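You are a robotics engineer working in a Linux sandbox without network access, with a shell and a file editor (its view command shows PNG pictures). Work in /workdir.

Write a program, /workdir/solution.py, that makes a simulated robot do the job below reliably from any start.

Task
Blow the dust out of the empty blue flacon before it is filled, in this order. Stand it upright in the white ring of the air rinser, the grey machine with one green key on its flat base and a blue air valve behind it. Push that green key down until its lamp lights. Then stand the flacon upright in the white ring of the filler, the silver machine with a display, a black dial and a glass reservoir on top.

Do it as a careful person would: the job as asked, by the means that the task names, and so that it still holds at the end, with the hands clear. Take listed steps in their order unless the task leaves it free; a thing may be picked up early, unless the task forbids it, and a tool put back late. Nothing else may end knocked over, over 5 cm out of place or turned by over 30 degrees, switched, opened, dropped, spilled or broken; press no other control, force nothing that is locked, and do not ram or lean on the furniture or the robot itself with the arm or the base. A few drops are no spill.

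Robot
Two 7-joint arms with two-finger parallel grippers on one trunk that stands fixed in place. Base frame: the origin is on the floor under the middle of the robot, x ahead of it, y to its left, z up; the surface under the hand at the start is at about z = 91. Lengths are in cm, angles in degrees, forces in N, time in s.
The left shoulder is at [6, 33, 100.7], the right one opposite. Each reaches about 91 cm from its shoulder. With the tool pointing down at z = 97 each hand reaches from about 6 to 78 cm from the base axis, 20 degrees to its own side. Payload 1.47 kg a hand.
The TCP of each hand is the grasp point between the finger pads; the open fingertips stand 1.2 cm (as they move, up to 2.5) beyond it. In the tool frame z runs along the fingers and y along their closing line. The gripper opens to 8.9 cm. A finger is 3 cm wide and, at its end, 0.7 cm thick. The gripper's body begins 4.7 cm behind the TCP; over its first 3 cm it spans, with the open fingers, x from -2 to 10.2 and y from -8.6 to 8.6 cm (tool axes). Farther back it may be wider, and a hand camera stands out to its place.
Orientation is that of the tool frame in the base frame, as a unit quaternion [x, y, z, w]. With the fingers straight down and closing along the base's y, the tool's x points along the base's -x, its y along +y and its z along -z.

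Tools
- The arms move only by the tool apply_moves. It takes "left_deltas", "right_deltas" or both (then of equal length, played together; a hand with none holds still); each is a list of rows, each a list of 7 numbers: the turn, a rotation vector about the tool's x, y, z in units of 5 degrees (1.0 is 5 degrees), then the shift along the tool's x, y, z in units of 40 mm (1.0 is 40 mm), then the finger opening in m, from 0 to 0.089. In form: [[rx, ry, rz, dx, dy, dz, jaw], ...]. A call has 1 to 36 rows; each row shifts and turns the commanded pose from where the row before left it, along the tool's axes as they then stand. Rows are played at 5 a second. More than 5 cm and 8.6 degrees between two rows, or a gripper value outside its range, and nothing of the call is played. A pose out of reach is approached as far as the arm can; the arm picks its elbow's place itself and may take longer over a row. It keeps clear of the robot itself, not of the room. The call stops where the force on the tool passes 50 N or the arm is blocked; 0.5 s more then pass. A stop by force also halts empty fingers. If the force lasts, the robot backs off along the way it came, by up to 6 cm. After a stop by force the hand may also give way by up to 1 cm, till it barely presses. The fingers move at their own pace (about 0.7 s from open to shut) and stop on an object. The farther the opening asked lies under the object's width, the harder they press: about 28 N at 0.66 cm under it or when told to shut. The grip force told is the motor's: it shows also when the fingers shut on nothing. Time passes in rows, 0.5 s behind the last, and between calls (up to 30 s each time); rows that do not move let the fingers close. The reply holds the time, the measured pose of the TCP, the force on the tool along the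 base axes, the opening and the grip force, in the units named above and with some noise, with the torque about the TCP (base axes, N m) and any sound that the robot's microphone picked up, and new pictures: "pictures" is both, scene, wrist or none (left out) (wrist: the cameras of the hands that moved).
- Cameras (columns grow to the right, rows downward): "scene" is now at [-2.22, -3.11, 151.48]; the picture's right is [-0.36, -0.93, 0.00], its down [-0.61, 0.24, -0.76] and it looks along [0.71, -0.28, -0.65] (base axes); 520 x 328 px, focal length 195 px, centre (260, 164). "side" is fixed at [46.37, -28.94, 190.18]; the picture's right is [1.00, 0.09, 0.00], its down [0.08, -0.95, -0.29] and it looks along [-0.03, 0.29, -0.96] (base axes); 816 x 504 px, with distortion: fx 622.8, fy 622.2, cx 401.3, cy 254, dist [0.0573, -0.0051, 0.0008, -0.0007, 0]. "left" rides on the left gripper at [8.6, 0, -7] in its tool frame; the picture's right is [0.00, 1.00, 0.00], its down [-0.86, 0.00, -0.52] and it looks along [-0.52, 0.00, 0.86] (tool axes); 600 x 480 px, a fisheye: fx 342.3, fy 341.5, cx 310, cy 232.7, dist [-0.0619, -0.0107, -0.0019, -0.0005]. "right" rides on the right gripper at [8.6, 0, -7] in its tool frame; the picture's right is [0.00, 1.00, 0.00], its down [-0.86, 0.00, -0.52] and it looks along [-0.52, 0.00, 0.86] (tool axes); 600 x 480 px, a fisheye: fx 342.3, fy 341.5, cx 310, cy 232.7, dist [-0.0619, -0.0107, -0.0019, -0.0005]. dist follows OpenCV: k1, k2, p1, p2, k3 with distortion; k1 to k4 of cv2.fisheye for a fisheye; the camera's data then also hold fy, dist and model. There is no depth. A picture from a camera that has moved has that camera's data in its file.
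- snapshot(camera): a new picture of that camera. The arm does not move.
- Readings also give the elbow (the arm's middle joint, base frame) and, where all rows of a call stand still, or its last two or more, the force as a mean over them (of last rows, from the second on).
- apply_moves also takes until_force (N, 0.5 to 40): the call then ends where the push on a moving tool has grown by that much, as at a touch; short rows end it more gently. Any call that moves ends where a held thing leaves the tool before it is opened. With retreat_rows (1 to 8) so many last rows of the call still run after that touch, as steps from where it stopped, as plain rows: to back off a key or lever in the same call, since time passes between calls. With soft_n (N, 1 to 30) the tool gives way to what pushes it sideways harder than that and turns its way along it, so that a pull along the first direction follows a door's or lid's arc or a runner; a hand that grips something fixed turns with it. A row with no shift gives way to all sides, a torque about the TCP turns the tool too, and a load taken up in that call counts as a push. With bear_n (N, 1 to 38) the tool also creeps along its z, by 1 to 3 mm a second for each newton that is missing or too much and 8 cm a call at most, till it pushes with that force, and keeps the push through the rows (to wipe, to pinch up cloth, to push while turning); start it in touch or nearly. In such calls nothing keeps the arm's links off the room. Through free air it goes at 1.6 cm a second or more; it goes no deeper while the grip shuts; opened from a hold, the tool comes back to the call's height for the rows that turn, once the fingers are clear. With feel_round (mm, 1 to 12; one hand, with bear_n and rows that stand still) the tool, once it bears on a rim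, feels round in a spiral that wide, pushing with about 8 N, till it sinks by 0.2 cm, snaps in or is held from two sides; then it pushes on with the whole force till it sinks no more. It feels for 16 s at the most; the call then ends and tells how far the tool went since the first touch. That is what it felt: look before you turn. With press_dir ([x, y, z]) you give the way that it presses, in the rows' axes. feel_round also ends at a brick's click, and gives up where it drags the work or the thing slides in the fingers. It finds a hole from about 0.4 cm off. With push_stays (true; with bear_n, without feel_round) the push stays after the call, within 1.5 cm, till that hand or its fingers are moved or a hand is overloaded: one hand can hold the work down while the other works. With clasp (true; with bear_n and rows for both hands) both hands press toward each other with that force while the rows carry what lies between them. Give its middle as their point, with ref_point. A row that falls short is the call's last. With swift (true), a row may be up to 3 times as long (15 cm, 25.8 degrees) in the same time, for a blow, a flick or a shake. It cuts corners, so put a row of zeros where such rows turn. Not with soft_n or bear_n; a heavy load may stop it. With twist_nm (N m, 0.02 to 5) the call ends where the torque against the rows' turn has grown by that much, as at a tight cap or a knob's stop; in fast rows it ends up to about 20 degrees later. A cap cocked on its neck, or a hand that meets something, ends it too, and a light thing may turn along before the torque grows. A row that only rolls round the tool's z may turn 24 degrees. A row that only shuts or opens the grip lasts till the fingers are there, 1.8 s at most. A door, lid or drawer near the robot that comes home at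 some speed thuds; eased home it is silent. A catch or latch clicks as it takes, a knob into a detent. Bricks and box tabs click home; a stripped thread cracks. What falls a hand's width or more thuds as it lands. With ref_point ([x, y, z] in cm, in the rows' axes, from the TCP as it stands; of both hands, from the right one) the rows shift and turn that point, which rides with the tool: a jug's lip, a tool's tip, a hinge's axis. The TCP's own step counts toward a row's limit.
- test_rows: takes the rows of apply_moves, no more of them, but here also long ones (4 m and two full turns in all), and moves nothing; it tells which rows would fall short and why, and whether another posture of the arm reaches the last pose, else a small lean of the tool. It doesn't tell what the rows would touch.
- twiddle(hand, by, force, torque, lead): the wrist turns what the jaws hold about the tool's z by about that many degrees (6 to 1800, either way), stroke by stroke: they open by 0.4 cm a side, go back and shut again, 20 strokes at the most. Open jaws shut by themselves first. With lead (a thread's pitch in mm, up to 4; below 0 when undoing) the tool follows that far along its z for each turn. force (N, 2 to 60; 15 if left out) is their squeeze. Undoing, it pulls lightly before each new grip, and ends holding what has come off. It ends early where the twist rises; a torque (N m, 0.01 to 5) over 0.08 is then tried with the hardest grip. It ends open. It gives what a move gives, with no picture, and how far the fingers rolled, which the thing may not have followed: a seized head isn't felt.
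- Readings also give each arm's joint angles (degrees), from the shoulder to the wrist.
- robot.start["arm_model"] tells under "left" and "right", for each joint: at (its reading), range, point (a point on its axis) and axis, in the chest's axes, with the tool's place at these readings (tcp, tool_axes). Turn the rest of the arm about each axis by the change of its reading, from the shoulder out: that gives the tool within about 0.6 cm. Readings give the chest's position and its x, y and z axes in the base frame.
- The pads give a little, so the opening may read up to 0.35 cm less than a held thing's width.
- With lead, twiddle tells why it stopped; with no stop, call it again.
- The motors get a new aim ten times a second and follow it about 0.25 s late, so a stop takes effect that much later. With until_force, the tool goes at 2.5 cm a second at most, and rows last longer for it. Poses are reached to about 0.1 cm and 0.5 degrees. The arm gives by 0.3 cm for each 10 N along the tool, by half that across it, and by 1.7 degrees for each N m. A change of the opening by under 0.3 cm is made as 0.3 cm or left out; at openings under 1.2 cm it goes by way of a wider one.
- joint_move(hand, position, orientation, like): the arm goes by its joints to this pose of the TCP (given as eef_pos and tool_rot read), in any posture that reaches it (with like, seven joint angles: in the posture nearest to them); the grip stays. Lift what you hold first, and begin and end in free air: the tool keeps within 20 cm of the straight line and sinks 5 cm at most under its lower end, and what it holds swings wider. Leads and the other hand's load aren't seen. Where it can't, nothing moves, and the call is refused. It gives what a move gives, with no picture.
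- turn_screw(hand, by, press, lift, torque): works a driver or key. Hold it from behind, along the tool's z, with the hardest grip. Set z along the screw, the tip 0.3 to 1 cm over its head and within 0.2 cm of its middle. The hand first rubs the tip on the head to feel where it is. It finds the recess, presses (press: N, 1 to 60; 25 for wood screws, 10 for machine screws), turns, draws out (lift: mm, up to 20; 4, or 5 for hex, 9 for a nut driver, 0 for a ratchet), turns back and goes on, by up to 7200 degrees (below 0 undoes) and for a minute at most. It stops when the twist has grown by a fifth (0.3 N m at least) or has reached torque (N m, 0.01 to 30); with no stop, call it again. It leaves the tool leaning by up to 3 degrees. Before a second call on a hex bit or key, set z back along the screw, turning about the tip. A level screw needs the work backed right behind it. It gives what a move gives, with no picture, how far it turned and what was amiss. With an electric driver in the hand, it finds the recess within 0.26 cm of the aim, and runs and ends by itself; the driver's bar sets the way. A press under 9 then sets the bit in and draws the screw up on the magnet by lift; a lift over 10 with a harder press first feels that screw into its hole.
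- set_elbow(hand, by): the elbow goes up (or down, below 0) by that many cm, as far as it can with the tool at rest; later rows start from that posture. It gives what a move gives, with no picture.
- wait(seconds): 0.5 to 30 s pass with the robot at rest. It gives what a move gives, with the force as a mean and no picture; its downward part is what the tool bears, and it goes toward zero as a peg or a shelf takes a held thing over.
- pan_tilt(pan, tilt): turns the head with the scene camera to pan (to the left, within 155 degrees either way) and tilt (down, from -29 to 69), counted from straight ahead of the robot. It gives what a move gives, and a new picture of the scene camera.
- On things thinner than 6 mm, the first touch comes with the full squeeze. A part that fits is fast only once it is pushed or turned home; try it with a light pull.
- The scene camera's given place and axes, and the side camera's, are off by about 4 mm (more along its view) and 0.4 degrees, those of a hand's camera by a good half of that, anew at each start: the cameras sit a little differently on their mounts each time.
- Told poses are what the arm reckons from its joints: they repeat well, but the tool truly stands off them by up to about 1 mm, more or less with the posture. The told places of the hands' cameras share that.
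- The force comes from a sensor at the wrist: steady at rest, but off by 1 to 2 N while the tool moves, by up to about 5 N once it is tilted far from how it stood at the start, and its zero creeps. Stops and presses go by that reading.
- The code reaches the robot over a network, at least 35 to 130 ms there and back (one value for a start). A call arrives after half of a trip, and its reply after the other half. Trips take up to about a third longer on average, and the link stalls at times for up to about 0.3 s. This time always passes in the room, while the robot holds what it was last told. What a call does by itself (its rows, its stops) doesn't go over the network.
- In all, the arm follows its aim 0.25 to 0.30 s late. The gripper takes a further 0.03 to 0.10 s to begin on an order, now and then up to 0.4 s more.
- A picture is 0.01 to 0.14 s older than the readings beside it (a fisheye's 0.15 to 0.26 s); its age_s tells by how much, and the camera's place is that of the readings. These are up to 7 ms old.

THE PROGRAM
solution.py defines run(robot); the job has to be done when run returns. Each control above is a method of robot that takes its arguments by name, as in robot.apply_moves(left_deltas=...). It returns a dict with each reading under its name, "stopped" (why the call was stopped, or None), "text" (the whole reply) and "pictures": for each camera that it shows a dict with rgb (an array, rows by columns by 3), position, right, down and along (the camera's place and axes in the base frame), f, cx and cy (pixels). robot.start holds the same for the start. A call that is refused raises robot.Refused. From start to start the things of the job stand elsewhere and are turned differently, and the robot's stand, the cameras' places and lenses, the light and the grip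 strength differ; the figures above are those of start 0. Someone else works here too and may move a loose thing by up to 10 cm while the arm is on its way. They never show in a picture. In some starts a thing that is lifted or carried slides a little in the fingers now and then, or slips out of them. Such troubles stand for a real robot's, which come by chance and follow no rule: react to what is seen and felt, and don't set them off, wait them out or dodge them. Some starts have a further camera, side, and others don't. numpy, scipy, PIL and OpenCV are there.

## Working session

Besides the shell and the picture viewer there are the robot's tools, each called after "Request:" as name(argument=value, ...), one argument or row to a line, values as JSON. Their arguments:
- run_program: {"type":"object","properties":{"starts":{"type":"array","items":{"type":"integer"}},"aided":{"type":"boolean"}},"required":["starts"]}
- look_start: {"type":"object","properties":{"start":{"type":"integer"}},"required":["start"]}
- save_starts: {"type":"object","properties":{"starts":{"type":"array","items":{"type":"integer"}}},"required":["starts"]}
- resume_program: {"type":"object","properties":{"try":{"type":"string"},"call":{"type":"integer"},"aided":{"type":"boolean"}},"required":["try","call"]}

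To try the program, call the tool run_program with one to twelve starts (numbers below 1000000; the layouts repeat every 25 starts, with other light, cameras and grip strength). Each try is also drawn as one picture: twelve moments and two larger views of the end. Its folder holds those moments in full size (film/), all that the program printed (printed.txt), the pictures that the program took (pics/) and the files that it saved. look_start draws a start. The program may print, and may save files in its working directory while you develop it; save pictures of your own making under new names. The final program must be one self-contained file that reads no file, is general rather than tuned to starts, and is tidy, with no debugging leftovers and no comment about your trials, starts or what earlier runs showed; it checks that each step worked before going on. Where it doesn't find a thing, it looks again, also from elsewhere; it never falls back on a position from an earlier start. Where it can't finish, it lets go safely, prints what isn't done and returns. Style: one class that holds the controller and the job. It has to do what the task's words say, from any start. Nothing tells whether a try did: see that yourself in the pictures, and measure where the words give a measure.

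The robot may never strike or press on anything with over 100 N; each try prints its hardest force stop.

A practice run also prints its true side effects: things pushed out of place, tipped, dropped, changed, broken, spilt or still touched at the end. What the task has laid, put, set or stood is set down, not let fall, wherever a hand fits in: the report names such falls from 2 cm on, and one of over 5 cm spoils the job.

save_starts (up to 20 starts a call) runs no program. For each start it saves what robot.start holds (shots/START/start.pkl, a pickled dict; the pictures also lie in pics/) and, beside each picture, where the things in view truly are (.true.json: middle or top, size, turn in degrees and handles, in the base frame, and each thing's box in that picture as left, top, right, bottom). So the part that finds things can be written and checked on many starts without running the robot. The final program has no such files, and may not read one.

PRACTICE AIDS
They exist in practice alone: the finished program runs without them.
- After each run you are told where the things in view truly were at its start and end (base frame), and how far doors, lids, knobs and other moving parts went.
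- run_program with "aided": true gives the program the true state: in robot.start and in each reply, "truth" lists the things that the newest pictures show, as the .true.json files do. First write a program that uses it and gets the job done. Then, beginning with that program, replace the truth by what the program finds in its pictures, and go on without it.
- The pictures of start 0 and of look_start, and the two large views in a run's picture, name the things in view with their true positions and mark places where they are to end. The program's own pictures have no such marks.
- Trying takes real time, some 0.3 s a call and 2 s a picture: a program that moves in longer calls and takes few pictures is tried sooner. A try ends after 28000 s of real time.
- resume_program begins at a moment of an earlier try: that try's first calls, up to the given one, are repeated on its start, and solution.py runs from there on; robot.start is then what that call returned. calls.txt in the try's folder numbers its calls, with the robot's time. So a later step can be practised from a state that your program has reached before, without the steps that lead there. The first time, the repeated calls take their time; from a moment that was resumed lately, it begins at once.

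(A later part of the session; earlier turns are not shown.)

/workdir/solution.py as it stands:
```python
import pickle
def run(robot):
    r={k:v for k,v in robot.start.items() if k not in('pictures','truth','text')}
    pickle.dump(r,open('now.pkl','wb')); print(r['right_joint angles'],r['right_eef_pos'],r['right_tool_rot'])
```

```bash
cd /workdir && cp main.py solution.py && wc -l main.py && sed -n 1,330p main.py
```

```text
945 main.py
"""Stands the blue flacon in the air rinser, blows it out and stands it in the filler.

Lengths are in cm and angles in degrees. Poses are 4 x 4 matrices in the base frame; a flacon's pose has its
origin in the middle of the foot and z along its axis. The hand takes the flacon from the side, so that it
fits under the nozzles and the hand's camera keeps the whole flacon in view. Ring and held flacon are measured
by the same camera at the same attitude, so that an error in the camera's mount cancels.
"""
from itertools import product

import cv2
import numpy as np
from scipy import ndimage
from scipy.spatial.transform import Rotation

SIDES = {"left": 1, "right": -1}
UP = np.array([0.0, 0.0, 1.0])
TURNS = np.radians(np.arange(0, 360, 5))
CIRCLE = np.c_[np.cos(TURNS), np.sin(TURNS), 0 * TURNS]

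# Heights of the counter and of the machines' base plates; sizes of the rings and the flacon (radius, height).
COUNTER, PLATE = 91.0, 93.0
RING_INNER, RING_OUTER, RING_HEIGHT, KEY_HEIGHT = 2.45, 3.2, 1.0, 0.8
FLACON_BODY = [(1.85, 0.0), (2.17, 0.34), (2.17, 5.18), (1.85, 6.08), (1.12, 6.65)]
FLACON_NECK = [(1.12, 6.65), (1.12, 7.8)]
MIDDLE = 4.1

# Each machine as seen from the floor of its ring, x into the machine: its green key, and the room that it
# and its surroundings take up as boxes (x, y and z limits, corner radius), the base plate first.
KEYS = {"rinser": np.array([-5.5, -6.6, 0.4]), "filler": np.array([-3.6, -17.5, 2.8])}
LAMP = np.array([-5.5, 6.6, 0.15])
SHAPES = {
    "rinser": [
        (-10.0, 12.0, -10.0, 10.0, -2.0, 0.3, 0.0),
        (6.0, 11.0, -3.0, 3.0, 0.0, 19.0, 0.0),
        (-2.7, 11.0, -2.7, 2.7, 15.0, 19.0, 0.7),
        (-3.0, 3.0, -3.0, 3.0, 12.0, 15.0, 3.0),
        (11.0, 30.0, -2.0, 2.0, 15.0, 22.0, 0.0),
        (-6.8, -4.2, -7.9, -5.3, 0.0, 0.8, 1.3),
        (-29.5, 35.0, -190.0, 30.0, -93.0, -2.0, 0.0),
        (22.0, 60.0, -190.0, 30.0, -2.0, 60.0, 0.0),
    ],
    "filler": [
        (-9.0, 15.0, -21.0, 6.7, -2.0, 0.3, 0.0),
        (5.3, 14.5, -20.0, 5.0, 0.0, 14.5, 0.0),
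        (3.5, 6.0, -2.3, 2.3, 4.5, 13.5, 0.0),
        (-0.3, 5.0, -0.3, 0.3, 9.1, 13.8, 0.0),
        (-3.0, 6.0, -19.7, -5.3, 0.0, 11.0, 0.0),
        (-5.5, -3.0, -19.0, -8.0, 1.0, 6.5, 0.0),
        (-1.5, 2.0, -19.0, -17.0, 11.0, 14.5, 0.0),
        (5.5, 15.0, -19.0, -9.5, 14.0, 28.0, 4.7),
        (-17.0, 25.0, -90.0, -36.0, -2.0, 10.0, 0.0),
        (0.0, 25.0, -90.0, -21.0, -2.0, 22.0, 0.0),
    ],
}

# The grasp: the tool's lean from straight down, and where the TCP lies on the flacon.
LEAN, GRIP_HEIGHT, GRIP_AHEAD = 53.0, 5.0, 1.2
OPEN, NARROW, LOOSE, GRIP, SHUT = 0.089, 0.07, 0.058, 0.036, 0.0
# Ways up to a standing flacon, as stations (back, up) with a look at each.
FROM_ABOVE = [(7.0, 10.0), (2.5, 7.0), (1.5, 4.5), (0.7, 2.0), (0.0, 0.0)]
FROM_AHEAD = [(10.0, 8.0), (8.5, 4.0), (7.0, 0.8), (3.5, 0.4), (0.0, 0.0)]
RING_VIEW, FALLEN_VIEW = (5.0, 7.0), (10.0, 10.0)
# The flacon is carried along a lane in front of the plates, halts on the plate, then passes between rim and nozzle.
LANE, PORCH, CARRY_HEIGHT = 13.5, 6.3, 1.5
PASS_HEIGHTS = {"rinser": 1.5, "filler": 1.16}
# Places for the hand's camera to search from (x, y outward, z, heading outward, lean), and for the idle hand.
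LOOKOUTS = [(34, 10, 122, 5, 28), (33, 10, 122, 5, 3), (32, 22, 122, 35, 22), (34, -4, 122, -15, 18)]
PARK = (24, 42, 125, 25, 0)
# A flacon that tilts more than this does not stand; one that is farther from the robot is not the job's.
ASKEW, REACH = 9.0, 92.0
ATTEMPTS = 14


def other_hand(hand):
    return "left" if hand == "right" else "right"


def unit(vectors):
    return vectors / np.linalg.norm(vectors, axis=-1, keepdims=True)


def direction(heading):
    return np.array([np.cos(np.radians(heading)), np.sin(np.radians(heading)), 0.0])


def bearing(vector):
    return np.degrees(np.arctan2(vector[1], vector[0]))


def frame(position, heading=0.0, pitch=0.0):
    pose = np.eye(4)
    pose[:3, :3] = Rotation.from_euler("ZY", [heading, pitch], degrees=True).as_matrix()
    pose[:3, 3] = position
    return pose


def place(pose, points):
    return np.asarray(points) @ pose[:3, :3].T + pose[:3, 3]


def shifted(pose, by):
    return frame(by) @ pose


def halfways(start, goal):
    """The pose half way between two poses and, if they are turned far apart, that of the long way round too."""
    turn = Rotation.from_matrix(start[:3, :3].T @ goal[:3, :3]).as_rotvec()
    angle, poses = np.linalg.norm(turn), []
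    for part in (0.5, 0.5 - np.pi / angle) if angle > 2.0 else (0.5,):
        poses.append(frame((start + goal)[:3, 3] / 2))
        poses[-1][:3, :3] = start[:3, :3] @ Rotation.from_rotvec(part * turn).as_matrix()
    return poses


def tilt(pose):
    return np.degrees(np.arccos(np.clip(pose[2, 2], -1, 1)))


def station(foot, heading, back=0.0, up=0.0):
    """The tool's pose for a grasp of a flacon that stands at foot, drawn back and raised."""
    return frame(foot - (GRIP_AHEAD + back) * direction(heading) + (GRIP_HEIGHT + up) * UP, heading, 180 - LEAN)


def corner_distance(x, y):
    """The signed distance from the quadrant in which both are negative."""
    return np.hypot(np.maximum(x, 0), np.maximum(y, 0)) + np.minimum(np.maximum(x, y), 0)


def hand_spheres(opening):
    """The hand with its camera as spheres (x, y, z, radius) in the tool frame."""
    half = 50 * opening
    quarter = [
        (0.9, half + 0.4, 2.0, 0.5), (0.9, half + 0.65, 0.0, 0.65), (0.6, half + 1.0, -1.6, 0.8),
        (0.0, 3.4 + 0.85 * half, -3.2, 0.8), (0.0, 4.9 + 0.7 * half, -3.4 - 0.66 * half, 0.8),
        (1.5, 4.0, -5.4, 1.0), (1.5, 0.0, -5.4, 1.0), (0.0, 2.0, -9.0, 3.1), (0.0, 1.5, -12.5, 3.6),
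    ]
    spheres = {(sx * x, sy * y, z, r) for x, y, z, r in quarter for sx in (1, -1) for sy in (1, -1)}
    spheres |= {(-5.4, y, z, 0.0) for y in (-1.6, -0.8, 0.0, 0.8, 1.6) for z in (-7.7, -9.5, -11.3)}
    spheres |= {(x, y, z, 0.0) for x, z in ((9.0, -6.4), (10.7, -8.1), (9.2, -9.6)) for y in (-1.3, 1.3)}
    spheres |= {(6.0, 0.0, -9.8, 0.7), (0.0, 0.0, -17.0, 5.5), (0.0, 0.0, -23.0, 5.5)}
    return np.array(sorted(spheres))


def lens(picture, angle):
    """How far from the picture's centre, in focal lengths, a ray at this angle to the view falls."""
    if picture.get("model") == "fisheye":
        return angle * np.polyval([*picture["dist"][::-1], 1.0], angle ** 2)
    return np.tan(angle)


def camera_pose(picture):
    pose = frame(picture["position"])
    pose[:3, :3] = Rotation.from_matrix(np.c_[picture["right"], picture["down"], picture["along"]]).as_matrix()
    return pose


def sample(picture, layer, points):
    """A layer of the picture at a two-dimensional array of points; NaN outside the picture."""
    x, y, z = ((points - picture["position"]) @ picture[axis] for axis in ("right", "down", "along"))
    radius = np.hypot(x, y) + 1e-9
    angle = np.arctan2(radius, z)
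    scale = np.where(angle < 1.3, lens(picture, angle), 20.0) / radius
    columns = picture["cx"] - 0.5 + picture["f"] * scale * x
    rows = picture["cy"] - 0.5 + picture.get("fy", picture["f"]) * scale * y
    return cv2.remap(picture[layer], np.float32(columns), np.float32(rows), cv2.INTER_LINEAR, borderValue=np.nan)


def develop(picture):
    """Adds the layers that the searches work on: logarithmic brightness and white-balanced tints."""
    logs = np.log(cv2.GaussianBlur(picture["rgb"].astype(np.float32), (0, 0), 0.7) + 12)
    red, green, blue = logs.transpose(2, 0, 1)
    bright = green >= np.percentile(green, 60)
    cast = np.float32(np.percentile((blue - red)[bright], 70))
    neutral = bright & (np.abs(blue - red - cast) < 0.04)
    green, blue = green - np.median((green - red)[neutral]), blue - cast
    return {**picture, "light": logs.mean(2), "red": red.copy(), "green": green - np.maximum(red, blue),
            "blue": np.minimum(blue - red, 3 * (blue - green) + 0.15)}


def patches(picture, layer, threshold, height):
    """The patches of a tint, taken to lie at this height: the middle and the area of each."""
    _, _, stats, centres = cv2.connectedComponentsWithStats(np.uint8(picture[layer] > threshold))
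    angles = np.linspace(0, 1.3, 200)
    for (column, row), pixels in zip(centres[1:], stats[1:, cv2.CC_STAT_AREA]):
        sideways = ((column + 0.5 - picture["cx"]) / picture["f"] * picture["right"] + 1e-9
                    + (row + 0.5 - picture["cy"]) / picture.get("fy", picture["f"]) * picture["down"])
        angle = np.interp(np.linalg.norm(sideways), lens(picture, angles), angles)
        ray = np.cos(angle) * picture["along"] + np.sin(angle) * unit(sideways)
        distance = (height - picture["position"][2]) / min(ray[2], -1e-6)
        if pixels >= 6 and 5 < distance < 130:
            yield picture["position"] + distance * ray, pixels * (distance / picture["f"]) ** 2


def glow(picture, point):
    """The share of green tint in the picture round a point, which a lit lamp's halo raises."""
    offsets = np.stack(np.meshgrid(*[np.linspace(-1.5, 1.5, 60)] * 2), -1)
    return np.mean(sample(picture, "green", point + offsets @ [picture["right"], picture["down"]]) > 0.06)


def flacon_outline(eye):
    """Points on the flacon's outline as seen from the eye, and their outward normals, in the flacon's frame."""
    view = unit(4 * UP - eye)
    sideways = unit(np.cross(view, UP) + 1e-9)
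    screen = np.array([sideways, np.cross(view, sideways)])

    def flat(rays):
        return np.float32(rays @ screen.T / (rays @ view)[:, None])

    parts = [np.concatenate([radius * CIRCLE + height * UP - eye for radius, height in profile])
             for profile in (FLACON_BODY, FLACON_NECK)]
    hulls = [part[cv2.convexHull(flat(part), returnPoints=False).ravel()] for part in parts]
    points, normals = [], []
    for hull, other in zip(hulls, map(flat, hulls[::-1])):
        loop = np.r_[hull, hull[:1]]
        run = np.r_[0, np.cumsum(np.linalg.norm(np.diff(loop, axis=0), axis=1))]
        rays = np.stack([np.interp(np.arange(0, run[-1], 0.15), run, column) for column in loop.T], 1)
        outward = unit(np.cross(np.roll(rays, -1, 0) - np.roll(rays, 1, 0), rays))
        free = [cv2.pointPolygonTest(other, point, False) < 0 for point in flat(rays + 0.2 * outward).tolist()]
        points.append(rays[free] + eye)
        normals.append(outward[free])
    return np.concatenate(points), np.concatenate(normals)


def blue_contrast(picture, pose):
    """How much bluer the picture is inside the outline of a flacon at this pose than outside."""
    points, normals = flacon_outline(place(np.linalg.inv(pose), picture["position"]))
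    inside, outside = sample(picture, "blue", place(pose, [points - 0.6 * normals, points + 0.5 * normals]))
    return np.mean(np.nan_to_num(inside - outside))


def ring_outline(eye):
    """Points on both edges of a ring's top that a flacon in it can't hide, and the normals that lead off it."""
    points = np.r_[RING_OUTER * CIRCLE, RING_INNER * CIRCLE] + RING_HEIGHT * UP
    normals = unit(np.cross(np.cross(UP, np.r_[CIRCLE, -CIRCLE]), eye - points))
    sideways = unit(np.cross(UP, eye) + 1e-9)
    shown = (points @ np.cross(sideways, UP) > 0) | (np.abs(points @ sideways) > 2.5)
    return points[shown], normals[shown]


def flacon_edges(picture, lines, pixel):
    """How much each point of lines across the outline looks like the outermost edge of blue glass."""
    def outward(values, by):
        return ndimage.shift(values, (0, -round(3 * by / pixel)), order=0, mode="nearest")

    slope = np.abs(ndimage.gaussian_filter1d(sample(picture, "light", lines), 1.5, order=1))
    edge = slope / (slope + 0.01)
    further = np.mean([outward(edge, count * pixel) for count in (3.0, 4.5, 6.0)], 0)
    blue = ndimage.gaussian_filter1d(sample(picture, "blue", lines), 3.0)
    inside, outside, beyond = (outward(blue, by) / 0.15 for by in (-0.15, 0.08, 0.25))
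    return edge - 0.6 * further + 0.3 * np.tanh(inside - outside) - 0.25 * np.tanh(np.abs(outside - beyond))


def ring_edges(picture, lines, _):
    """How much each point of lines across the outline looks like the edge of a white face."""
    fall = -ndimage.gaussian_filter1d(sample(picture, "red", lines), 1.5, order=1)
    return fall / (np.abs(fall) + 0.033)


def fit_outline(pictures, outline, edges, guess, leeway, hidden_below=-np.inf):
    """Moves an outline onto the pictures' edges by a narrowing search; gives the pose and how well it fits.

    The leeway is the doubt along the guess's x, y and z, in its tilts about x and y (radians), and in how
    much blur swells the outline.
    """
    random, pose, moved, leeway = np.random.default_rng(0), guess, np.zeros(6), np.array(leeway) + 1e-4
    for spread in (1.0, 0.3):
        eyes = [place(np.linalg.inv(pose), picture["position"]) for picture in pictures]
        pixels = [np.linalg.norm(eye) / picture["f"] for eye, picture in zip(eyes, pictures)]
        count = int(3 * (2 * spread * leeway[:3].max() + 0.4) / min(pixels)) + 20
        response, slopes = [], []
        for picture, eye, pixel in zip(pictures, eyes, pixels):
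            points, normals = outline(eye)
            heights = place(pose, points)[:, 2]
            shown = heights >= min(hidden_below, np.median(heights))
            points, normals = points[shown], normals[shown]
            lines = points[:, None] + np.arange(-count, count + 1)[:, None] * pixel / 3 * normals[:, None]
            response.extend(np.nan_to_num(edges(picture, place(pose, lines), pixel)))
            slopes.extend(np.c_[normals, np.cross(points, normals)[:, :2], np.ones(len(points))] * 3 / pixel)
        change, root = np.zeros(6), np.diag(spread * leeway)
        for blur in (12.0, 9.0, 6.0, 3.0, 2.0, 1.0, 1.0, 1.0):
            trials = change + random.standard_normal((600, 6)) @ root.T
            columns = np.clip(trials @ np.transpose(slopes) + count + 0.5, 0, 2 * count).astype(int)
            score = ndimage.gaussian_filter1d(response, blur * spread)[np.arange(len(slopes)), columns].mean(1)
            best = trials[np.argsort(0.002 * np.sum(((moved + trials) / leeway) ** 2, 1) - score)[:50]]
            change, root = best.mean(0), np.linalg.cholesky(1.5 * np.cov(best.T) + 1e-12 * np.eye(6))
        moved = np.r_[moved[:5] + change[:5], 0.0]
        pose = guess @ frame(moved[:3])
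        pose[:3, :3] = pose[:3, :3] @ Rotation.from_rotvec([*moved[3:5], 0.0]).as_matrix()
    return pose, score.max()


def find_rings(picture):
    """The floors of the white rings in a picture, the clearest first."""
    xs, ys = np.meshgrid(np.arange(25, 105, 0.25), np.arange(-65, 65, 0.25), indexing="ij")
    grid = np.stack([xs, ys, np.full_like(xs, PLATE + RING_HEIGHT)], -1)
    top = sample(picture, "red", grid)

    def around(radius):
        return np.array([np.roll(top, np.int32(np.round(-4 * radius * way[:2])), (0, 1)) for way in CIRCLE[::3]])

    contrast = np.sort(np.nan_to_num(around(2.8) - (around(1.7) + around(3.9)) / 2, nan=-1.0), 0)[4]
    peaks = (contrast == ndimage.maximum_filter(contrast, 25)) & (contrast > 0.03)
    guesses = grid[peaks][np.argsort(-contrast[peaks])[:5]] - RING_HEIGHT * UP
    leeway = (0.3, 0.3, 0, 0, 0, 0.08)
    fits = [fit_outline([picture], ring_outline, ring_edges, frame(guess), leeway) for guess in guesses]
    return [pose[:3, 3] for pose, score in sorted(fits, key=lambda fit: -fit[1]) if score > 0.25]


def find_machine(picture, name, seat):
    """The pose of the named machine if its green key lies by this ring, else None."""
    key = KEYS[name]
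    offsets = [middle - seat for middle, area in patches(picture, "green", 0.15, seat[2] + key[2]) if 0.8 < area < 6]
    offsets = [offset for offset in offsets if abs(bearing(offset) - bearing(key)) < 45]
    misses = [abs(np.linalg.norm(offset) - np.linalg.norm(key)) for offset in offsets]
    if min(misses, default=np.inf) > 1.5:
        return None
    return frame(seat, bearing(offsets[np.argmin(misses)]) - bearing(key))


class Job:
    """The controller of the working arm, and the job that it does."""

    def __init__(self, robot):
        self.robot = robot
        self.now = robot.start
        self.arms = {hand: self.read_arm(hand) for hand in SIDES}
        self.hand, self.aim, self.jaw = None, None, OPEN
        self.wanted_hand = "right"
        self.machines = {}  # name: pose of the floor of its ring
        self.ring_headings = {}  # name: heading at which the working hand has measured the ring
```

```bash
cd /workdir && sed -n 330,660p main.py
```

```text
        self.ring_headings = {}  # name: heading at which the working hand has measured the ring
        self.bystanders = []
        self.flacon = None  # its pose, where that is known
        self.views = []  # the pictures in which it was last spotted
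        self.holds = []  # its latest poses in the camera's frame, while it is held
        self.grip_height = GRIP_HEIGHT  # how far over its foot it was gripped
        self.blown = False
        self.setbacks = []  # the hand's heading at each setback of the present step

    # Moving

    def pose(self, hand):
        pose = frame(self.now[hand + "_eef_pos"])
        pose[:3, :3] = Rotation.from_quat(self.now[hand + "_tool_rot"]).as_matrix()
        return pose

    def heading(self):
        return bearing(self.aim[:3, 1]) - 90

    def post(self, x, y, z, heading, lean):
        """A pose given with y and heading toward the working hand's own side."""
        return frame([x, SIDES[self.hand] * y, z], SIDES[self.hand] * heading, 180 - lean)

    def play(self, rows, **options):
        for first in range(0, len(rows), 36):
            self.now = self.robot.apply_moves(**{self.hand + "_deltas": rows[first:first + 36]}, **options)
            if self.now["stopped"]:
                self.aim = self.pose(self.hand)
                return False
        return True

    def try_move(self, *poses, step=4.0, **options):
        """Goes through the poses in straight lines, step cm a row; False if the move was stopped."""
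        rows = []
        for pose in poses:
            axes, shift = self.aim[:3, :3], pose[:3, 3] - self.aim[:3, 3]
            turn = Rotation.from_matrix(axes.T @ pose[:3, :3]).as_rotvec(degrees=True)
            count = int(max(np.linalg.norm(shift) / step, np.linalg.norm(turn) / min(7.0, 2.5 * step))) + 1
            for part in np.arange(count) / count:
                turned = axes @ Rotation.from_rotvec(turn * part, degrees=True).as_matrix()
                rows.append([*(turn / count / 5).tolist(), *(shift @ turned / count / 4).tolist(), self.jaw])
            self.aim = pose
        return self.play(rows + [[0.0] * 6 + [self.jaw]], **options)

    def move(self, *poses, **options):
        if not self.try_move(*poses, **options):
            raise RuntimeError(f"a move was stopped ({self.now['stopped']})")
        if np.linalg.norm(self.pose(self.hand)[:3, 3] - self.aim[:3, 3]) > 1.0:
            self.aim = self.pose(self.hand)
            raise RuntimeError("a move fell short")

    def set_jaw(self, opening):
        self.jaw = opening
        self.play([[0.0] * 6 + [opening]] * 2)

    def go(self, goal):
        """Takes the empty hand to a pose, directly or by a detour."""
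        detours = [np.array([-back, 0.0, lift]) for back, lift in ((0, 0), (0, 6), (8, 0), (8, 6), (16, 0), (14, 12))]
        routes = [[shifted(self.aim, by), shifted(halfway, by), shifted(goal, by), goal]
                  for by in detours for halfway in halfways(self.aim, goal)]
        self.move(*routes[self.choose(routes, [self.jaw] * 4, self.obstacles(self.flacon))])

    def use(self, hand):
        """Parks the other hand and makes this one the working hand."""
        self.ring_headings = {}
        for self.hand, post in ((other_hand(hand), PARK), (hand, LOOKOUTS[0])):
            self.aim, self.jaw = self.pose(self.hand), OPEN
            self.go(self.post(*post))

    # Rehearsing moves on a model of the arm

    def read_arm(self, hand):
        model, chest, axes = self.now["arm_model"][hand], self.now["chest position"], np.array(self.now["chest axes"])
        return {
            "at": np.radians(model["at"]),
            "range": np.radians(model["range"]).T,
            "point": np.array(model["point"]) @ axes + chest,
            "axis": unit(np.array(model["axis"]) @ axes),
            "tcp": np.array(model["tcp"]) @ axes + chest,
            "tool": Rotation.from_matrix((np.array(model["tool_axes"]) @ axes).T).as_matrix(),
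        }

    def chain(self, hand, joints):
        """For each set of joint angles: the TCP, the tool's axes, and a point and the axis of each joint."""
        arm = self.arms[hand]
        turns = Rotation.from_rotvec(((joints - arm["at"])[..., None] * arm["axis"]).reshape(-1, 3))
        turns = turns.as_matrix().reshape(-1, 7, 3, 3)
        turn, shift, points, axes = np.tile(np.eye(3), (len(joints), 1, 1)), np.zeros((len(joints), 3)), [], []
        for index in range(7):
            points.append(turn @ arm["point"][index] + shift)
            axes.append(turn @ arm["axis"][index])
            turn = turn @ turns[:, index]
            shift = points[-1] - turn @ arm["point"][index]
        return turn @ arm["tcp"] + shift, turn @ arm["tool"], np.stack(points, 1), np.stack(axes, 1)

    def spheres(self, hand, joints, opening):
        """Elbow, forearm and hand as spheres: their centres for each set of joint angles, and their radii."""
        tcp, tool, points, axes = self.chain(hand, joints)
        elbow, wrist, forearm = points[:, 3], points[:, 4], axes[:, 4]
        corner = wrist + forearm * np.sum((elbow - wrist) * forearm, 1, keepdims=True)
        links = np.stack([elbow] + [corner + (wrist - corner) * part for part in np.linspace(0, 1, 5)], 1)
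        shape = hand_spheres(opening)
        centres = np.concatenate([links, tcp[:, None] + shape[:, :3] @ tool.transpose(0, 2, 1)], 1)
        return centres, np.r_[9.0, [7.0] * 5, shape[:, 3]]

    def obstacles(self, flacon=None):
        """What the working arm keeps clear of, as boxes: middle, half sizes, corner radius and heading."""
        blocks = [[*(foot + 5 * UP), 3.0, 3.0, 5.0, 3.0, 0.0] for foot in self.bystanders]
        if flacon is not None:
            blocks += [[*place(flacon, height * UP), 2.3, 2.3, 2.2, 2.3, 0.0] for height in (2.2, 5.6)]
        for name, seen in self.machines.items():
            machine = shifted(seen, (PLATE - seen[2, 3]) * UP)
            for *limits, radius in SHAPES[name]:
                low, high = np.reshape(limits, (3, 2)).T
                blocks.append([*place(machine, (low + high) / 2), *(high - low) / 2, radius, bearing(machine[:3, 0])])
        blocks += [[*(arm["point"][0] - 20 * UP), 7.0, 7.0, 27.0, 7.0, 0.0] for arm in self.arms.values()]
        idle = other_hand(self.hand)
        centres, radii = self.spheres(idle, np.radians([self.now[idle + "_joint angles"]]), OPEN)
        blocks += [[*centre, *[radius] * 4, 0.0] for centre, radius in zip(centres[0], radii) if radius > 3]
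        return np.array(blocks)

    def clearance(self, joints, opening, blocks):
        centres, radii = self.spheres(self.hand, joints, opening)
        x, y, z = np.float32(centres[:, :, None] - blocks[:, :3]).transpose(3, 0, 1, 2)
        half_x, half_y, half_z, corner, heading = np.float32(blocks[:, 3:]).T
        cos, sin = np.cos(np.radians(heading)), np.sin(np.radians(heading))
        along, aside = np.abs(x * cos + y * sin) - half_x + corner, np.abs(y * cos - x * sin) - half_y + corner
        gap = corner_distance(corner_distance(along, aside) - corner, np.abs(z) - half_z)
        return (gap.min(2) - radii).min(1)

    def rehearse(self, routes, openings, blocks):
        """For each route: the least room round the arm, its strain near a limit, and how far its joints turn."""
        low, high = self.arms[self.hand]["range"]
        joints = np.tile(np.radians(self.now[self.hand + "_joint angles"]), (len(routes), 1))
        here = np.tile(self.aim, (len(routes), 1, 1))
        room, strain, travel = np.full(len(routes), np.inf), np.zeros(len(routes)), np.zeros(len(routes))
        for goal, opening in zip(np.swapaxes(routes, 0, 1), openings):
            shift = goal[:, :3, 3] - here[:, :3, 3]
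            turn = Rotation.from_matrix(here[:, :3, :3].transpose(0, 2, 1) @ goal[:, :3, :3]).as_rotvec()
            count = int(max(np.linalg.norm(shift, axis=1).max() / 2.5, np.linalg.norm(turn, axis=1).max() / 0.1)) + 1
            for part in np.arange(1, count + 1) / count:
                wanted = here[:, :3, :3] @ Rotation.from_rotvec(turn * part).as_matrix()
                for _ in range(5):
                    tcp, tool, points, axes = self.chain(self.hand, joints)
                    twist = Rotation.from_matrix(wanted @ tool.transpose(0, 2, 1)).as_rotvec()
                    error = np.c_[here[:, :3, 3] + shift * part - tcp, 30 * twist]
                    jacobian = np.concatenate([np.cross(axes, tcp[:, None] - points), 30 * axes], 2)
                    gram = jacobian.transpose(0, 2, 1) @ jacobian + 0.2 * np.eye(6)
                    change = np.clip((jacobian @ np.linalg.solve(gram, error[..., None]))[..., 0], -0.3, 0.3)
                    joints = np.clip(joints + change, low, high)
                    travel += np.linalg.norm(change, axis=1)
                room = np.minimum(room, self.clearance(joints, opening, blocks))
                room = np.where(np.linalg.norm(error, axis=1) > 0.25, np.minimum(room, -5.0), room)
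                to_limit = np.degrees(np.minimum(joints - low, high - joints).min(1))
                span = np.linalg.norm(points[:, 4] - points[:, 0], axis=1)
                strain = np.maximum.reduce([strain, (20 - to_limit) / 18, (span - 60) / 4, (32 - span) / 10])
            here = goal
        return room, strain, travel

    def choose(self, routes, openings, blocks, drawbacks=0.0):
        """The index of the roomiest and easiest route; where none is free, the other hand is to take over."""
        room, strain, travel = self.rehearse(routes, openings, blocks)
        if room.max() < -0.3:
            self.wanted_hand = other_hand(self.wanted_hand)
            raise RuntimeError("the arm finds no free way")
        costs = 20 * (room < 0.1) - 3 * np.minimum(room, 1.2) + 2 * strain ** 2 + 0.1 * travel + drawbacks
        return np.argmin(np.where(room < -0.3, np.inf, costs))

    def reluctance(self, headings):
        """The drawback of each heading for having led to setbacks."""
        return np.array([0.5 * sum(direction(heading) @ direction(tried) > 0.97 for tried in self.setbacks)
                         for heading in headings])

    # Seeing

    def look(self, camera=None):
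        camera = camera or self.hand
        return develop(self.robot.snapshot(camera=camera)["pictures"][camera])

    def level(self, point, margin=1.0):
        """The height of the surface under a point, or of a base plate within the margin."""
        for name, machine in self.machines.items():
            x, y, _ = place(np.linalg.inv(machine), point)
            x0, x1, y0, y1 = SHAPES[name][0][:4]
            if x0 - margin < x < x1 + margin and y0 - margin < y < y1 + margin:
                return PLATE
        return COUNTER

    def nearest_machine(self, point):
        return min(self.machines, key=lambda name: np.linalg.norm(self.machines[name][:3, 3] - point))

    def ring_near(self, point, reach):
        """The floor of a ring within reach of the point, or None."""
        seats = (machine[:3, 3] for machine in self.machines.values())
        return next((seat for seat in seats if np.linalg.norm((seat - point)[:2]) < reach), None)

    def fit_flacon(self, pictures, guesses):
        """The flacon's pose near one of the guesses, each a pose and its leeway, or None; in doubt, it stands."""
        fits = [(0.0, None)]
        for guess, leeway in guesses:
            seat = self.ring_near(guess[:3, 3], 2.0)
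            rim = -np.inf if seat is None or tilt(guess) > 30 else seat[2] + RING_HEIGHT + 0.05
            pose, score = fit_outline(pictures, flacon_outline, flacon_edges, guess, (*leeway, 0), rim)
            core = place(pose, 1.2 * CIRCLE[::6] + np.linspace(1.5, 5.5, 5)[:, None, None] * UP)
            if score > 0.42 and all(np.mean(sample(picture, "blue", core) > 0.12) > 0.35 for picture in pictures):
                fits.append((score - 0.08 * (tilt(guess) > ASKEW), pose))
        return max(fits, key=lambda fit: fit[0])[1]

    def spot_flacon(self, pictures):
        """The pose of the flacon that stands or lies anywhere in these pictures, or None."""
        def middles(height):
            found = (patch for picture in pictures for patch in patches(picture, "blue", 0.17, height))
            return [middle for middle, area in found if 5 < area < 50 and np.linalg.norm(middle[:2]) < REACH]

        def likeliest(middles, attitudes, count):
            guesses = [frame(middle, *attitude) @ frame(-3.5 * UP) for middle, attitude in product(middles, attitudes)]
            return sorted(guesses, key=lambda guess: -sum(blue_contrast(each, guess) for each in pictures))[:count]

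        upright = [middle for level in (COUNTER, PLATE) for middle in middles(level + 3.5) if self.level(middle) == level]
        low = [middle for height in (2.2, 3.2, 4.2, 5.2) for middle in middles(COUNTER + height)]
        standing = likeliest(upright, [(0, 0)], 3) + [frame(machine[:3, 3]) for machine in self.machines.values()]
        fallen = likeliest(low, product(range(0, 360, 20), (20, 45, 70, 90, 112)), 8)
        return self.fit_flacon(pictures, [(guess, (0.7, 0.7, 0.35, 0.06, 0.06)) for guess in standing]
                               + [(guess, (0.6, 0.6, 0.7, 0.15, 0.15)) for guess in fallen])

    def note_machines(self, picture):
        for seat in find_rings(picture):
            for name in SHAPES:
                if name not in self.machines and self.ring_near(seat, 15.0) is None:
                    machine = find_machine(picture, name, seat)
                    if machine is not None:
                        self.machines[name] = machine

    def note_bystanders(self, picture):
        """Notes the green flacons on the counter; green that is seen against a base plate is a key."""
        for middle, area in patches(picture, "green", 0.12, COUNTER + 5.5):
            ray = middle - picture["position"]
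            if 2 < area < 30 and self.level(middle) == self.level(middle + ray * (PLATE - middle[2]) / ray[2]) == COUNTER:
                foot = middle - 5.5 * UP
                self.bystanders = [other for other in self.bystanders if np.linalg.norm(other - foot) > 4] + [foot]

    def survey(self):
        """Looks from one place after another until both machines and the flacon are found."""
        self.flacon = None
        for lookout in np.roll(LOOKOUTS, -(len(self.setbacks) // 2), axis=0):
            self.go(self.post(*lookout))
            for camera in (self.hand, "scene"):
                picture = self.look(camera)
                if len(self.machines) < 2:
                    self.note_machines(picture)
                if len(self.machines) == 2:
                    self.note_bystanders(picture)
                    self.views = [picture] if camera == self.hand else []
                    self.flacon = self.spot_flacon([picture])
                    if self.flacon is not None:
                        seat = self.ring_near(place(self.flacon, MIDDLE * UP), 3.0)
                        self.flacon = self.flacon if seat is None or tilt(self.flacon) > ASKEW else frame(seat)
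                        return
        raise RuntimeError("the flacon is not in sight" if len(self.machines) == 2 else "a machine is not in sight")

    def hover(self, pose):
        """Looks for the flacon from a pose near it; one that does not stand is judged from several sides."""
        self.go(pose)
        self.views = (self.views[-2:] if tilt(self.flacon) > ASKEW else []) + [self.look()]
        self.flacon = self.spot_flacon(self.views)
        if self.flacon is None:
            raise RuntimeError("the flacon is not where it was")

    def measure_ring(self, name, heading):
        self.go(station(self.machines[name][:3, 3], heading, *RING_VIEW))
        picture = self.look()
        pose = self.machines[name]
        for doubt in (0.6, 0.3):
            pose, score = fit_outline([picture], ring_outline, ring_edges, pose, (doubt, doubt, doubt, 0, 0, 0.06))
        if score < 0.45 or abs(pose[2, 3] - PLATE) > 1.2:
            del self.machines[name]
            raise RuntimeError(f"the {name}'s ring is not where it was seen")
        self.machines[name] = frame(pose[:3, 3], bearing(pose[:3, 0]))
        self.ring_headings[name] = heading

    def foot(self):
        """The place on the surface under the flacon's middle; in a ring, the ring's middle."""
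        middle = place(self.flacon, MIDDLE * UP)
        seat = self.ring_near(middle, 0.9)
        return np.r_[(middle if seat is None else seat)[:2], self.level(middle)]

    def measure_standing(self):
        """Measures the flacon anew where it was last seen."""
        guess = frame([*self.foot()[:2], self.flacon[2, 3]], self.heading())
        depth = 0.5 if self.ring_near(guess[:3, 3], 0.1) is None else 0.15
        self.flacon = self.fit_flacon([self.look()], [(guess, (depth, 0.4, 0.3, 0.03, 0.03))])
        if self.flacon is None:
            raise RuntimeError("the flacon is not where it was")

    def stands_in(self, name):
        """Whether a new picture, or the one after it, shows the flacon upright on the floor of the ring."""
        seated = frame(self.machines[name][:3, 3], self.heading())
        for _ in range(2):
            pose = self.fit_flacon([self.look()], [(seated, (0.1, 0.3, 0.3, 0.03, 0.02))])
            if pose is not None:
                off = place(pose, MIDDLE * UP) - place(seated, MIDDLE * UP)
                if np.linalg.norm(off[:2]) < 0.8 and off[2] < 0.45 and tilt(pose) < ASKEW:
                    self.flacon = pose
                    return True
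        return False

    def gripping(self):
        return self.jaw == GRIP and self.now[self.hand + "_opening"] > 100 * GRIP + 0.2

    def measure_hold(self):
        """Measures how the flacon sits in the fingers; looks that agree are averaged."""
        if not self.gripping():
            raise RuntimeError("the flacon has left the fingers")
        picture = self.look()
        camera = camera_pose(picture)
        expected = camera @ self.holds[-1]
        slid = [expected @ frame(-slide * UP) for slide in (0.0, 0.7, 1.4, 2.1)]
        pose = self.fit_flacon([picture], [(guess, (0.35, 0.15, 0.35, 0.005, 0.05)) for guess in slid])
        if pose is None or tilt(pose) > ASKEW / 2:
            swings = [self.aim @ frame((0, 0, 0), 0, angle) @ np.linalg.inv(self.aim) for angle in range(-30, 31, 15)]
            guesses = [(swing @ guess, (0.5, 0.15, 0.5, 0.005, 0.12)) for swing in swings for guess in slid[::2]]
            pose = self.fit_flacon([picture], guesses)
        if pose is None:
            raise RuntimeError("the flacon is not seen in the fingers")
        forward, _, upward = np.abs(place(np.linalg.inv(expected), pose[:3, 3]))
        self.holds = (self.holds if upward < 0.12 and forward < 0.3 else []) + [np.linalg.inv(camera) @ pose]
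        self.flacon = camera @ np.mean(self.holds, 0)

    def pitch(self):
        """How far the flacon leans away from the hand."""
        return np.degrees(np.arcsin(self.flacon[:3, 2] @ direction(self.heading())))
```

```bash
cd /workdir && sed -n 660,1000p main.py
```

```text
        return np.degrees(np.arcsin(self.flacon[:3, 2] @ direction(self.heading())))

    def check_hold(self):
        self.measure_hold()
        if self.aim[2, 3] - self.flacon[2, 3] > self.grip_height + 1.1 or abs(self.pitch()) > ASKEW:
            raise RuntimeError("the flacon has slid in the fingers")

    # Handling the flacon

    def waypoints(self, foot, name):
        """The flat places that the flacon passes over from foot to the ring, at the height of the plate."""
        machine = self.machines[name]
        x, y, _ = place(np.linalg.inv(machine), foot)
        return place(machine, [(x, y, 0), (min(x, -LANE), y, 0), (-LANE, 0, 0), (-PORCH, 0, 0), (0, 0, 0)])

    def plan(self, name):
        """The way up to the flacon, the opening and heading for the grasp, and the heading at the ring."""
        foot, measured = self.foot(), name in self.ring_headings
        way, opening = (FROM_ABOVE, OPEN) if self.ring_near(foot, 4.0) is None else (FROM_AHEAD, NARROW)
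        start, lane, front, _, seat = self.waypoints(foot, name)
        facing = bearing(self.machines[name][:3, 0])
        at_ring = [self.ring_headings[name]] if measured else facing + np.arange(-30, 31, 10)
        options = [(pick, put) for pick in range(-90, 91, 10) for put in at_ring]

        def route(pick, put):
            view = [] if measured else [(station(seat, put, *RING_VIEW), OPEN)]
            lead = (station(foot + lane - start, pick, *way[0]), OPEN)
            reach = [(station(foot, pick, *stop), opening) for stop in way]
            carry = [(station(spot, heading, 0, CARRY_HEIGHT), 0.044)
                     for spot, heading in ((start, pick), (lane, pick), (front, put))]
            leave = [(station(seat, put, *stop), LOOSE) for stop in ((0, PASS_HEIGHTS[name]), (0, 0), (9, 0.5))]
            return zip(*view, lead, *reach, *carry, *leave)

        routes, openings = zip(*(route(*option) for option in options))
        best = self.choose(routes, openings[0], self.obstacles(), self.reluctance(pick for pick, _ in options))
        return (way, opening, *options[best])

    def close_in(self, name):
        """Hovers before the flacon till it stands where it is expected; gives the rest of the way and the opening."""
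        for _ in range(6):
            if tilt(self.flacon) > ASKEW:
                self.set_upright()
                continue
            if name not in self.ring_headings:
                self.measure_ring(name, self.plan(name)[-1])
            foot = self.foot()
            way, opening, pick, _ = self.plan(name)
            self.hover(station(foot, pick, *way[0]))
            if tilt(self.flacon) < ASKEW and np.linalg.norm(self.foot() - foot) < 1.5:
                return way[1:], opening
        raise RuntimeError("the flacon does not stand where it is expected")

    def grasp(self, way, opening):
        """Comes up to the flacon in short steps, making sure after each that it is still there, and grips it."""
        self.jaw = opening
        for stop in way:
            foot = self.foot()
            self.move(station(foot, self.heading(), *stop), step=1.0, until_force=8)
            self.measure_standing()
        if np.linalg.norm(self.foot() - foot) > 0.8:
            raise RuntimeError("the flacon is not between the fingers")
        self.set_jaw(GRIP)
        self.holds = [np.linalg.inv(camera_pose(self.look())) @ self.flacon]
        self.measure_hold()
        self.grip_height = self.aim[2, 3] - self.flacon[2, 3]

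    def bring(self, foot, heading, **options):
        """Moves the held flacon's foot to a place and rights the flacon; False if the move was stopped."""
        grip = np.linalg.inv(self.aim) @ self.flacon
        spare = LEAN - (180 - tilt(self.aim))
        righted = frame(foot, heading, -np.clip(self.pitch(), spare - 8, spare + 4))
        arrived = self.try_move(righted @ np.linalg.inv(frame(self.flacon[:3, 3], self.heading())) @ self.aim, **options)
        self.flacon = self.aim @ grip
        return arrived

    def lower(self, level):
        """Lowers the held flacon until it bears on something, at most a little past this level."""
        self.try_move(shifted(self.aim, (level - 0.6 - self.flacon[2, 3]) * UP), step=0.15, until_force=4)

    def carry(self, name):
        """Carries the flacon low to just before the ring, checking the hold on the way."""
        pick, put = self.heading(), self.ring_headings[name]
        start, lane, front, porch, _ = self.waypoints(self.flacon[:3, 3], name)
        for spot, heading, height, step in ((start, pick, CARRY_HEIGHT, 0.7), (lane, pick, CARRY_HEIGHT, 1.3),
                                            (front, put, CARRY_HEIGHT, 1.5), (porch, put, PASS_HEIGHTS[name], 1.0)):
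            for _ in range(3):
                off = np.abs(spot + height * UP - self.flacon[:3, 3])
                if max(off[:2]) < 0.6 and off[2] < 0.12:
                    break
                if not self.bring(spot + height * UP, heading, step=step):
                    raise RuntimeError(f"the carry was stopped ({self.now['stopped']})")
                self.check_hold()

    def pass_to(self, over, heading):
        """Edges the held flacon toward a place, checking the hold after each step and setting the height first."""
        for _ in range(9):
            off = over - self.flacon[:3, 3]
            if np.linalg.norm(off) < 0.2:
                return
            step = off * UP if abs(off[2]) > 0.16 else off * min(1.0, 2.3 / np.linalg.norm(off))
            self.bring(np.r_[(self.flacon[:3, 3] + step)[:2], over[2]], heading, step=0.5, until_force=4)
            self.check_hold()
        raise RuntimeError("the flacon does not pass over the rim")

    def seat(self, name):
        """Passes the flacon over the rim and lowers it; where it bears on the rim, tries a little aside."""
        seat, heading = self.machines[name][:3, 3], self.ring_headings[name]
        for nudge in (0.0, 0.3, -0.3, 0.6, -0.6):
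            self.pass_to(seat + nudge * direction(heading) + PASS_HEIGHTS[name] * UP, heading)
            self.lower(seat[2])
            self.measure_hold()
            if self.flacon[2, 3] < seat[2] + RING_HEIGHT / 2:
                return
        raise RuntimeError(f"the flacon does not go into the {name}'s ring")

    def let_go(self, name):
        self.holds = []
        self.set_jaw(LOOSE)
        self.move(shifted(self.aim, 0.5 * UP - 9 * direction(self.heading())), step=1.5)
        self.jaw = OPEN
        self.move(station(self.machines[name][:3, 3], self.heading(), *FROM_AHEAD[0]))

    def rescues(self):
        """Routes for a lying or leaning flacon, each with a drawback.

        The best stand it in the lane; the others lay it between the machines, where it is easier to take.
        """
        axis, middle = self.flacon[:3, 2], place(self.flacon, MIDDLE * UP)
        lane = self.waypoints(middle, self.nearest_machine(middle))[1]
        between = np.mean([place(machine, (-LANE - 3, 0, 0)) for machine in self.machines.values()], 0)

        def carried(spot, tool):
            flacon = tool @ np.linalg.inv(grasp) @ self.flacon
            angle = np.radians(tilt(flacon))
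            height = PLATE + PASS_HEIGHTS["filler"] + MIDDLE * abs(np.cos(angle)) + 2.1 * np.sin(angle)
            return shifted(tool, np.r_[spot[:2], height] - place(flacon, MIDDLE * UP))

        for heading, lean in product(bearing(axis) + np.arange(0, 360, 15), (-37, -20, 0, 20, 37, 53, 60)):
            askew = abs(axis @ direction(heading + 90))
            pitch = np.degrees(np.arctan2(axis @ direction(heading), axis[2]))
            if askew > 0.28:
                continue
            if 15 < lean + pitch < 57:
                drawback, grips, spots, righting = 0, [MIDDLE], [lane, between], np.clip(pitch, -25, 25)
                ends = [(last, lean + pitch) for last in (-45, 0, 45)]
            else:
                drawback, grips, spots, righting = 10, [MIDDLE, 2.0] if abs(pitch) > 45 else [], [between], 0
                ends = [(SIDES[self.hand] * neck + 180 * (pitch < 0), lean + pitch - np.copysign(90, pitch))
                        for neck in (85, 130)]
            for grip, spot, (last_heading, last_lean) in product(grips, spots, ends):
                grasp = frame(place(self.flacon, grip * UP), heading, 180 - lean) @ frame(-1.5 * UP)
                hover = grasp @ frame(-8 * UP)
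                lifted = frame(middle, heading, 180 - lean - righting)
                last = frame(middle, last_heading, 180 - last_lean)
                for lead, turn in product(halfways(self.aim, hover), halfways(lifted, last)):
                    route = [lead, hover, grasp, carried(middle, lifted), carried(lane, lifted),
                             carried(spot, lifted), carried(spot, turn), carried(spot, last)]
                    yield route + [shifted(route[-1], (COUNTER - PLATE - 1.2) * UP)], drawback + 10 * askew

    def set_upright(self):
        """Looks from another side at a flacon that does not stand, takes it and sets it down in the open."""
        headings, sight = range(-60, 61, 20), direction(bearing(self.foot() - self.aim[:3, 3]))
        looks = [[station(self.foot(), heading, *FALLEN_VIEW)] for heading in headings]
        sameness = np.array([3 * direction(heading) @ sight for heading in headings])
        self.hover(*looks[self.choose(looks, [OPEN], self.obstacles(), sameness)])
        for _ in range(4):
            if tilt(self.flacon) < ASKEW:
                return
            expected, (routes, drawbacks) = self.flacon, zip(*self.rescues())
            best = self.choose(routes, [OPEN, OPEN, NARROW] + [0.044] * 6, self.obstacles(), np.array(drawbacks))
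            _, hover, grasp, *carry, _ = routes[best]
            self.hover(hover)
            off = place(self.flacon, MIDDLE * UP) - place(expected, MIDDLE * UP)
            if np.linalg.norm(off) < 1.0 and self.flacon[:3, 2] @ expected[:3, 2] > np.cos(np.radians(8)):
                break
        else:
            raise RuntimeError("the fallen flacon is not seen clearly")
        self.jaw = NARROW
        self.move(shifted(grasp, off), step=1.0, until_force=8)
        self.set_jaw(GRIP)
        if not self.gripping():
            raise RuntimeError("the flacon is not between the fingers")
        try:
            self.move(*carry[:2], step=0.7, until_force=10)
            self.move(*carry[2:], step=1.3)
        finally:
            self.try_move(shifted(self.aim, (COUNTER - PLATE - 2.2) * UP), step=0.15, until_force=4)
        self.get_clear()
        self.survey()

    def set_down(self):
        """Sets the held flacon down: on the spot if it is in a ring or over the open counter, else in the lane."""
        foot = self.flacon[:3, 3]
        name = self.nearest_machine(foot)
        start, lane, *_, seat = self.waypoints(foot, name)
        if np.linalg.norm(foot - seat) > 0.6:
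            if self.level(foot, 2.5) == PLATE:
                for spot in (start, lane):
                    self.bring(spot + PASS_HEIGHTS[name] * UP, self.heading(), step=0.7, until_force=10)
            self.bring(self.flacon[:3, 3], self.heading(), step=0.7)
        self.lower(self.level(self.flacon[:3, 3]))

    def get_clear(self):
        """Sets down what is held and takes the open hand up and away."""
        if self.holds and self.gripping():
            self.set_down()
        self.holds, self.flacon = [], None
        self.set_jaw(OPEN if self.ring_near(self.aim[:3, 3], 6.0) is None else max(self.jaw, NARROW))
        rise = max(PLATE + GRIP_HEIGHT + 9 - self.aim[2, 3], 0) * UP
        backs = [-back * direction(self.heading()) for back in (0, 5, 10)]
        routes = [[shifted(self.aim, back + 0.05 * rise), shifted(self.aim, back + rise)] for back in backs]
        room, _, _ = self.rehearse(routes, [self.jaw] * 2, self.obstacles())
        self.try_move(*routes[np.argmax(np.minimum(room, 0.6))], step=1.5, until_force=10)
        self.jaw = OPEN

    # The job

    def stand_in(self, name):
        if self.flacon is None:
            self.survey()
        approach = self.close_in(name)
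        if np.linalg.norm(self.foot() - self.machines[name][:3, 3]) < 1.5 and self.stands_in(name):
            return
        self.grasp(*approach)
        self.carry(name)
        self.seat(name)
        self.let_go(name)
        if not self.stands_in(name):
            raise RuntimeError(f"the flacon does not stand in the {name}'s ring")

    def blow(self):
        """Pushes the rinser's key with the shut fingers, from where the camera sees the flacon and the lamp."""
        rinser = self.machines["rinser"]

        def on_key(heading, up, back=0.0):
            top = np.r_[place(rinser, KEYS["rinser"])[:2], PLATE + KEY_HEIGHT]
            return frame(top + up * UP - back * direction(heading), heading, 142) @ frame([-1.5, 0, -2.5])

        headings = bearing(rinser[:3, 0]) + np.arange(15, 46, 10)
        self.set_jaw(SHUT)
        routes = [[on_key(heading, 5, 3), on_key(heading, 1)] for heading in headings]
        heading = headings[self.choose(routes, [SHUT] * 2, self.obstacles(self.flacon), self.reluctance(headings))]
        self.go(on_key(heading, 5, 3))
        rinser = find_machine(self.look(), "rinser", rinser[:3, 3])
        if rinser is None:
            raise RuntimeError("the rinser's key is not where it was seen")
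        if not self.stands_in("rinser"):
            raise RuntimeError("the flacon is no longer in the rinser's ring")
        self.move(on_key(heading, 0.8), step=1.5)
        dark = glow(self.look(), place(rinser, LAMP))
        for depth in (0.8, 1.2):
            self.try_move(on_key(heading, -depth), step=0.15, until_force=7)
            self.now = self.robot.wait(seconds=1.0)
            lit = glow(self.look(), place(rinser, LAMP)) > dark + 0.02
            if lit:
                break
        self.move(on_key(heading, 0.8), on_key(heading, 5, 3), step=1.5)
        if not lit:
            raise RuntimeError("the rinser's lamp did not light")
        if not self.stands_in("rinser"):
            raise RuntimeError("the flacon is no longer in the rinser's ring")
        self.blown, self.setbacks = True, []
        self.move(shifted(self.aim, 5 * UP - 3 * direction(heading)))
        self.set_jaw(OPEN)

    def run(self):
        for _ in range(ATTEMPTS):
            try:
                if self.hand != self.wanted_hand:
                    self.use(self.wanted_hand)
                if not self.blown:
                    self.stand_in("rinser")
                    self.blow()
                self.stand_in("filler")
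                self.go(self.post(*LOOKOUTS[0]))
                print("Done: the flacon is blown out and stands in the filler's ring.")
                return
            except (RuntimeError, ValueError, self.robot.Refused) as setback:
                print(f"Setback: {setback}.")
                self.setbacks.append(self.heading())
                self.get_clear()
        print("Not done: the flacon does not stand in the filler's ring" + ("." if self.blown else " and is not blown out."))


def run(robot):
    Job(robot).run()
```

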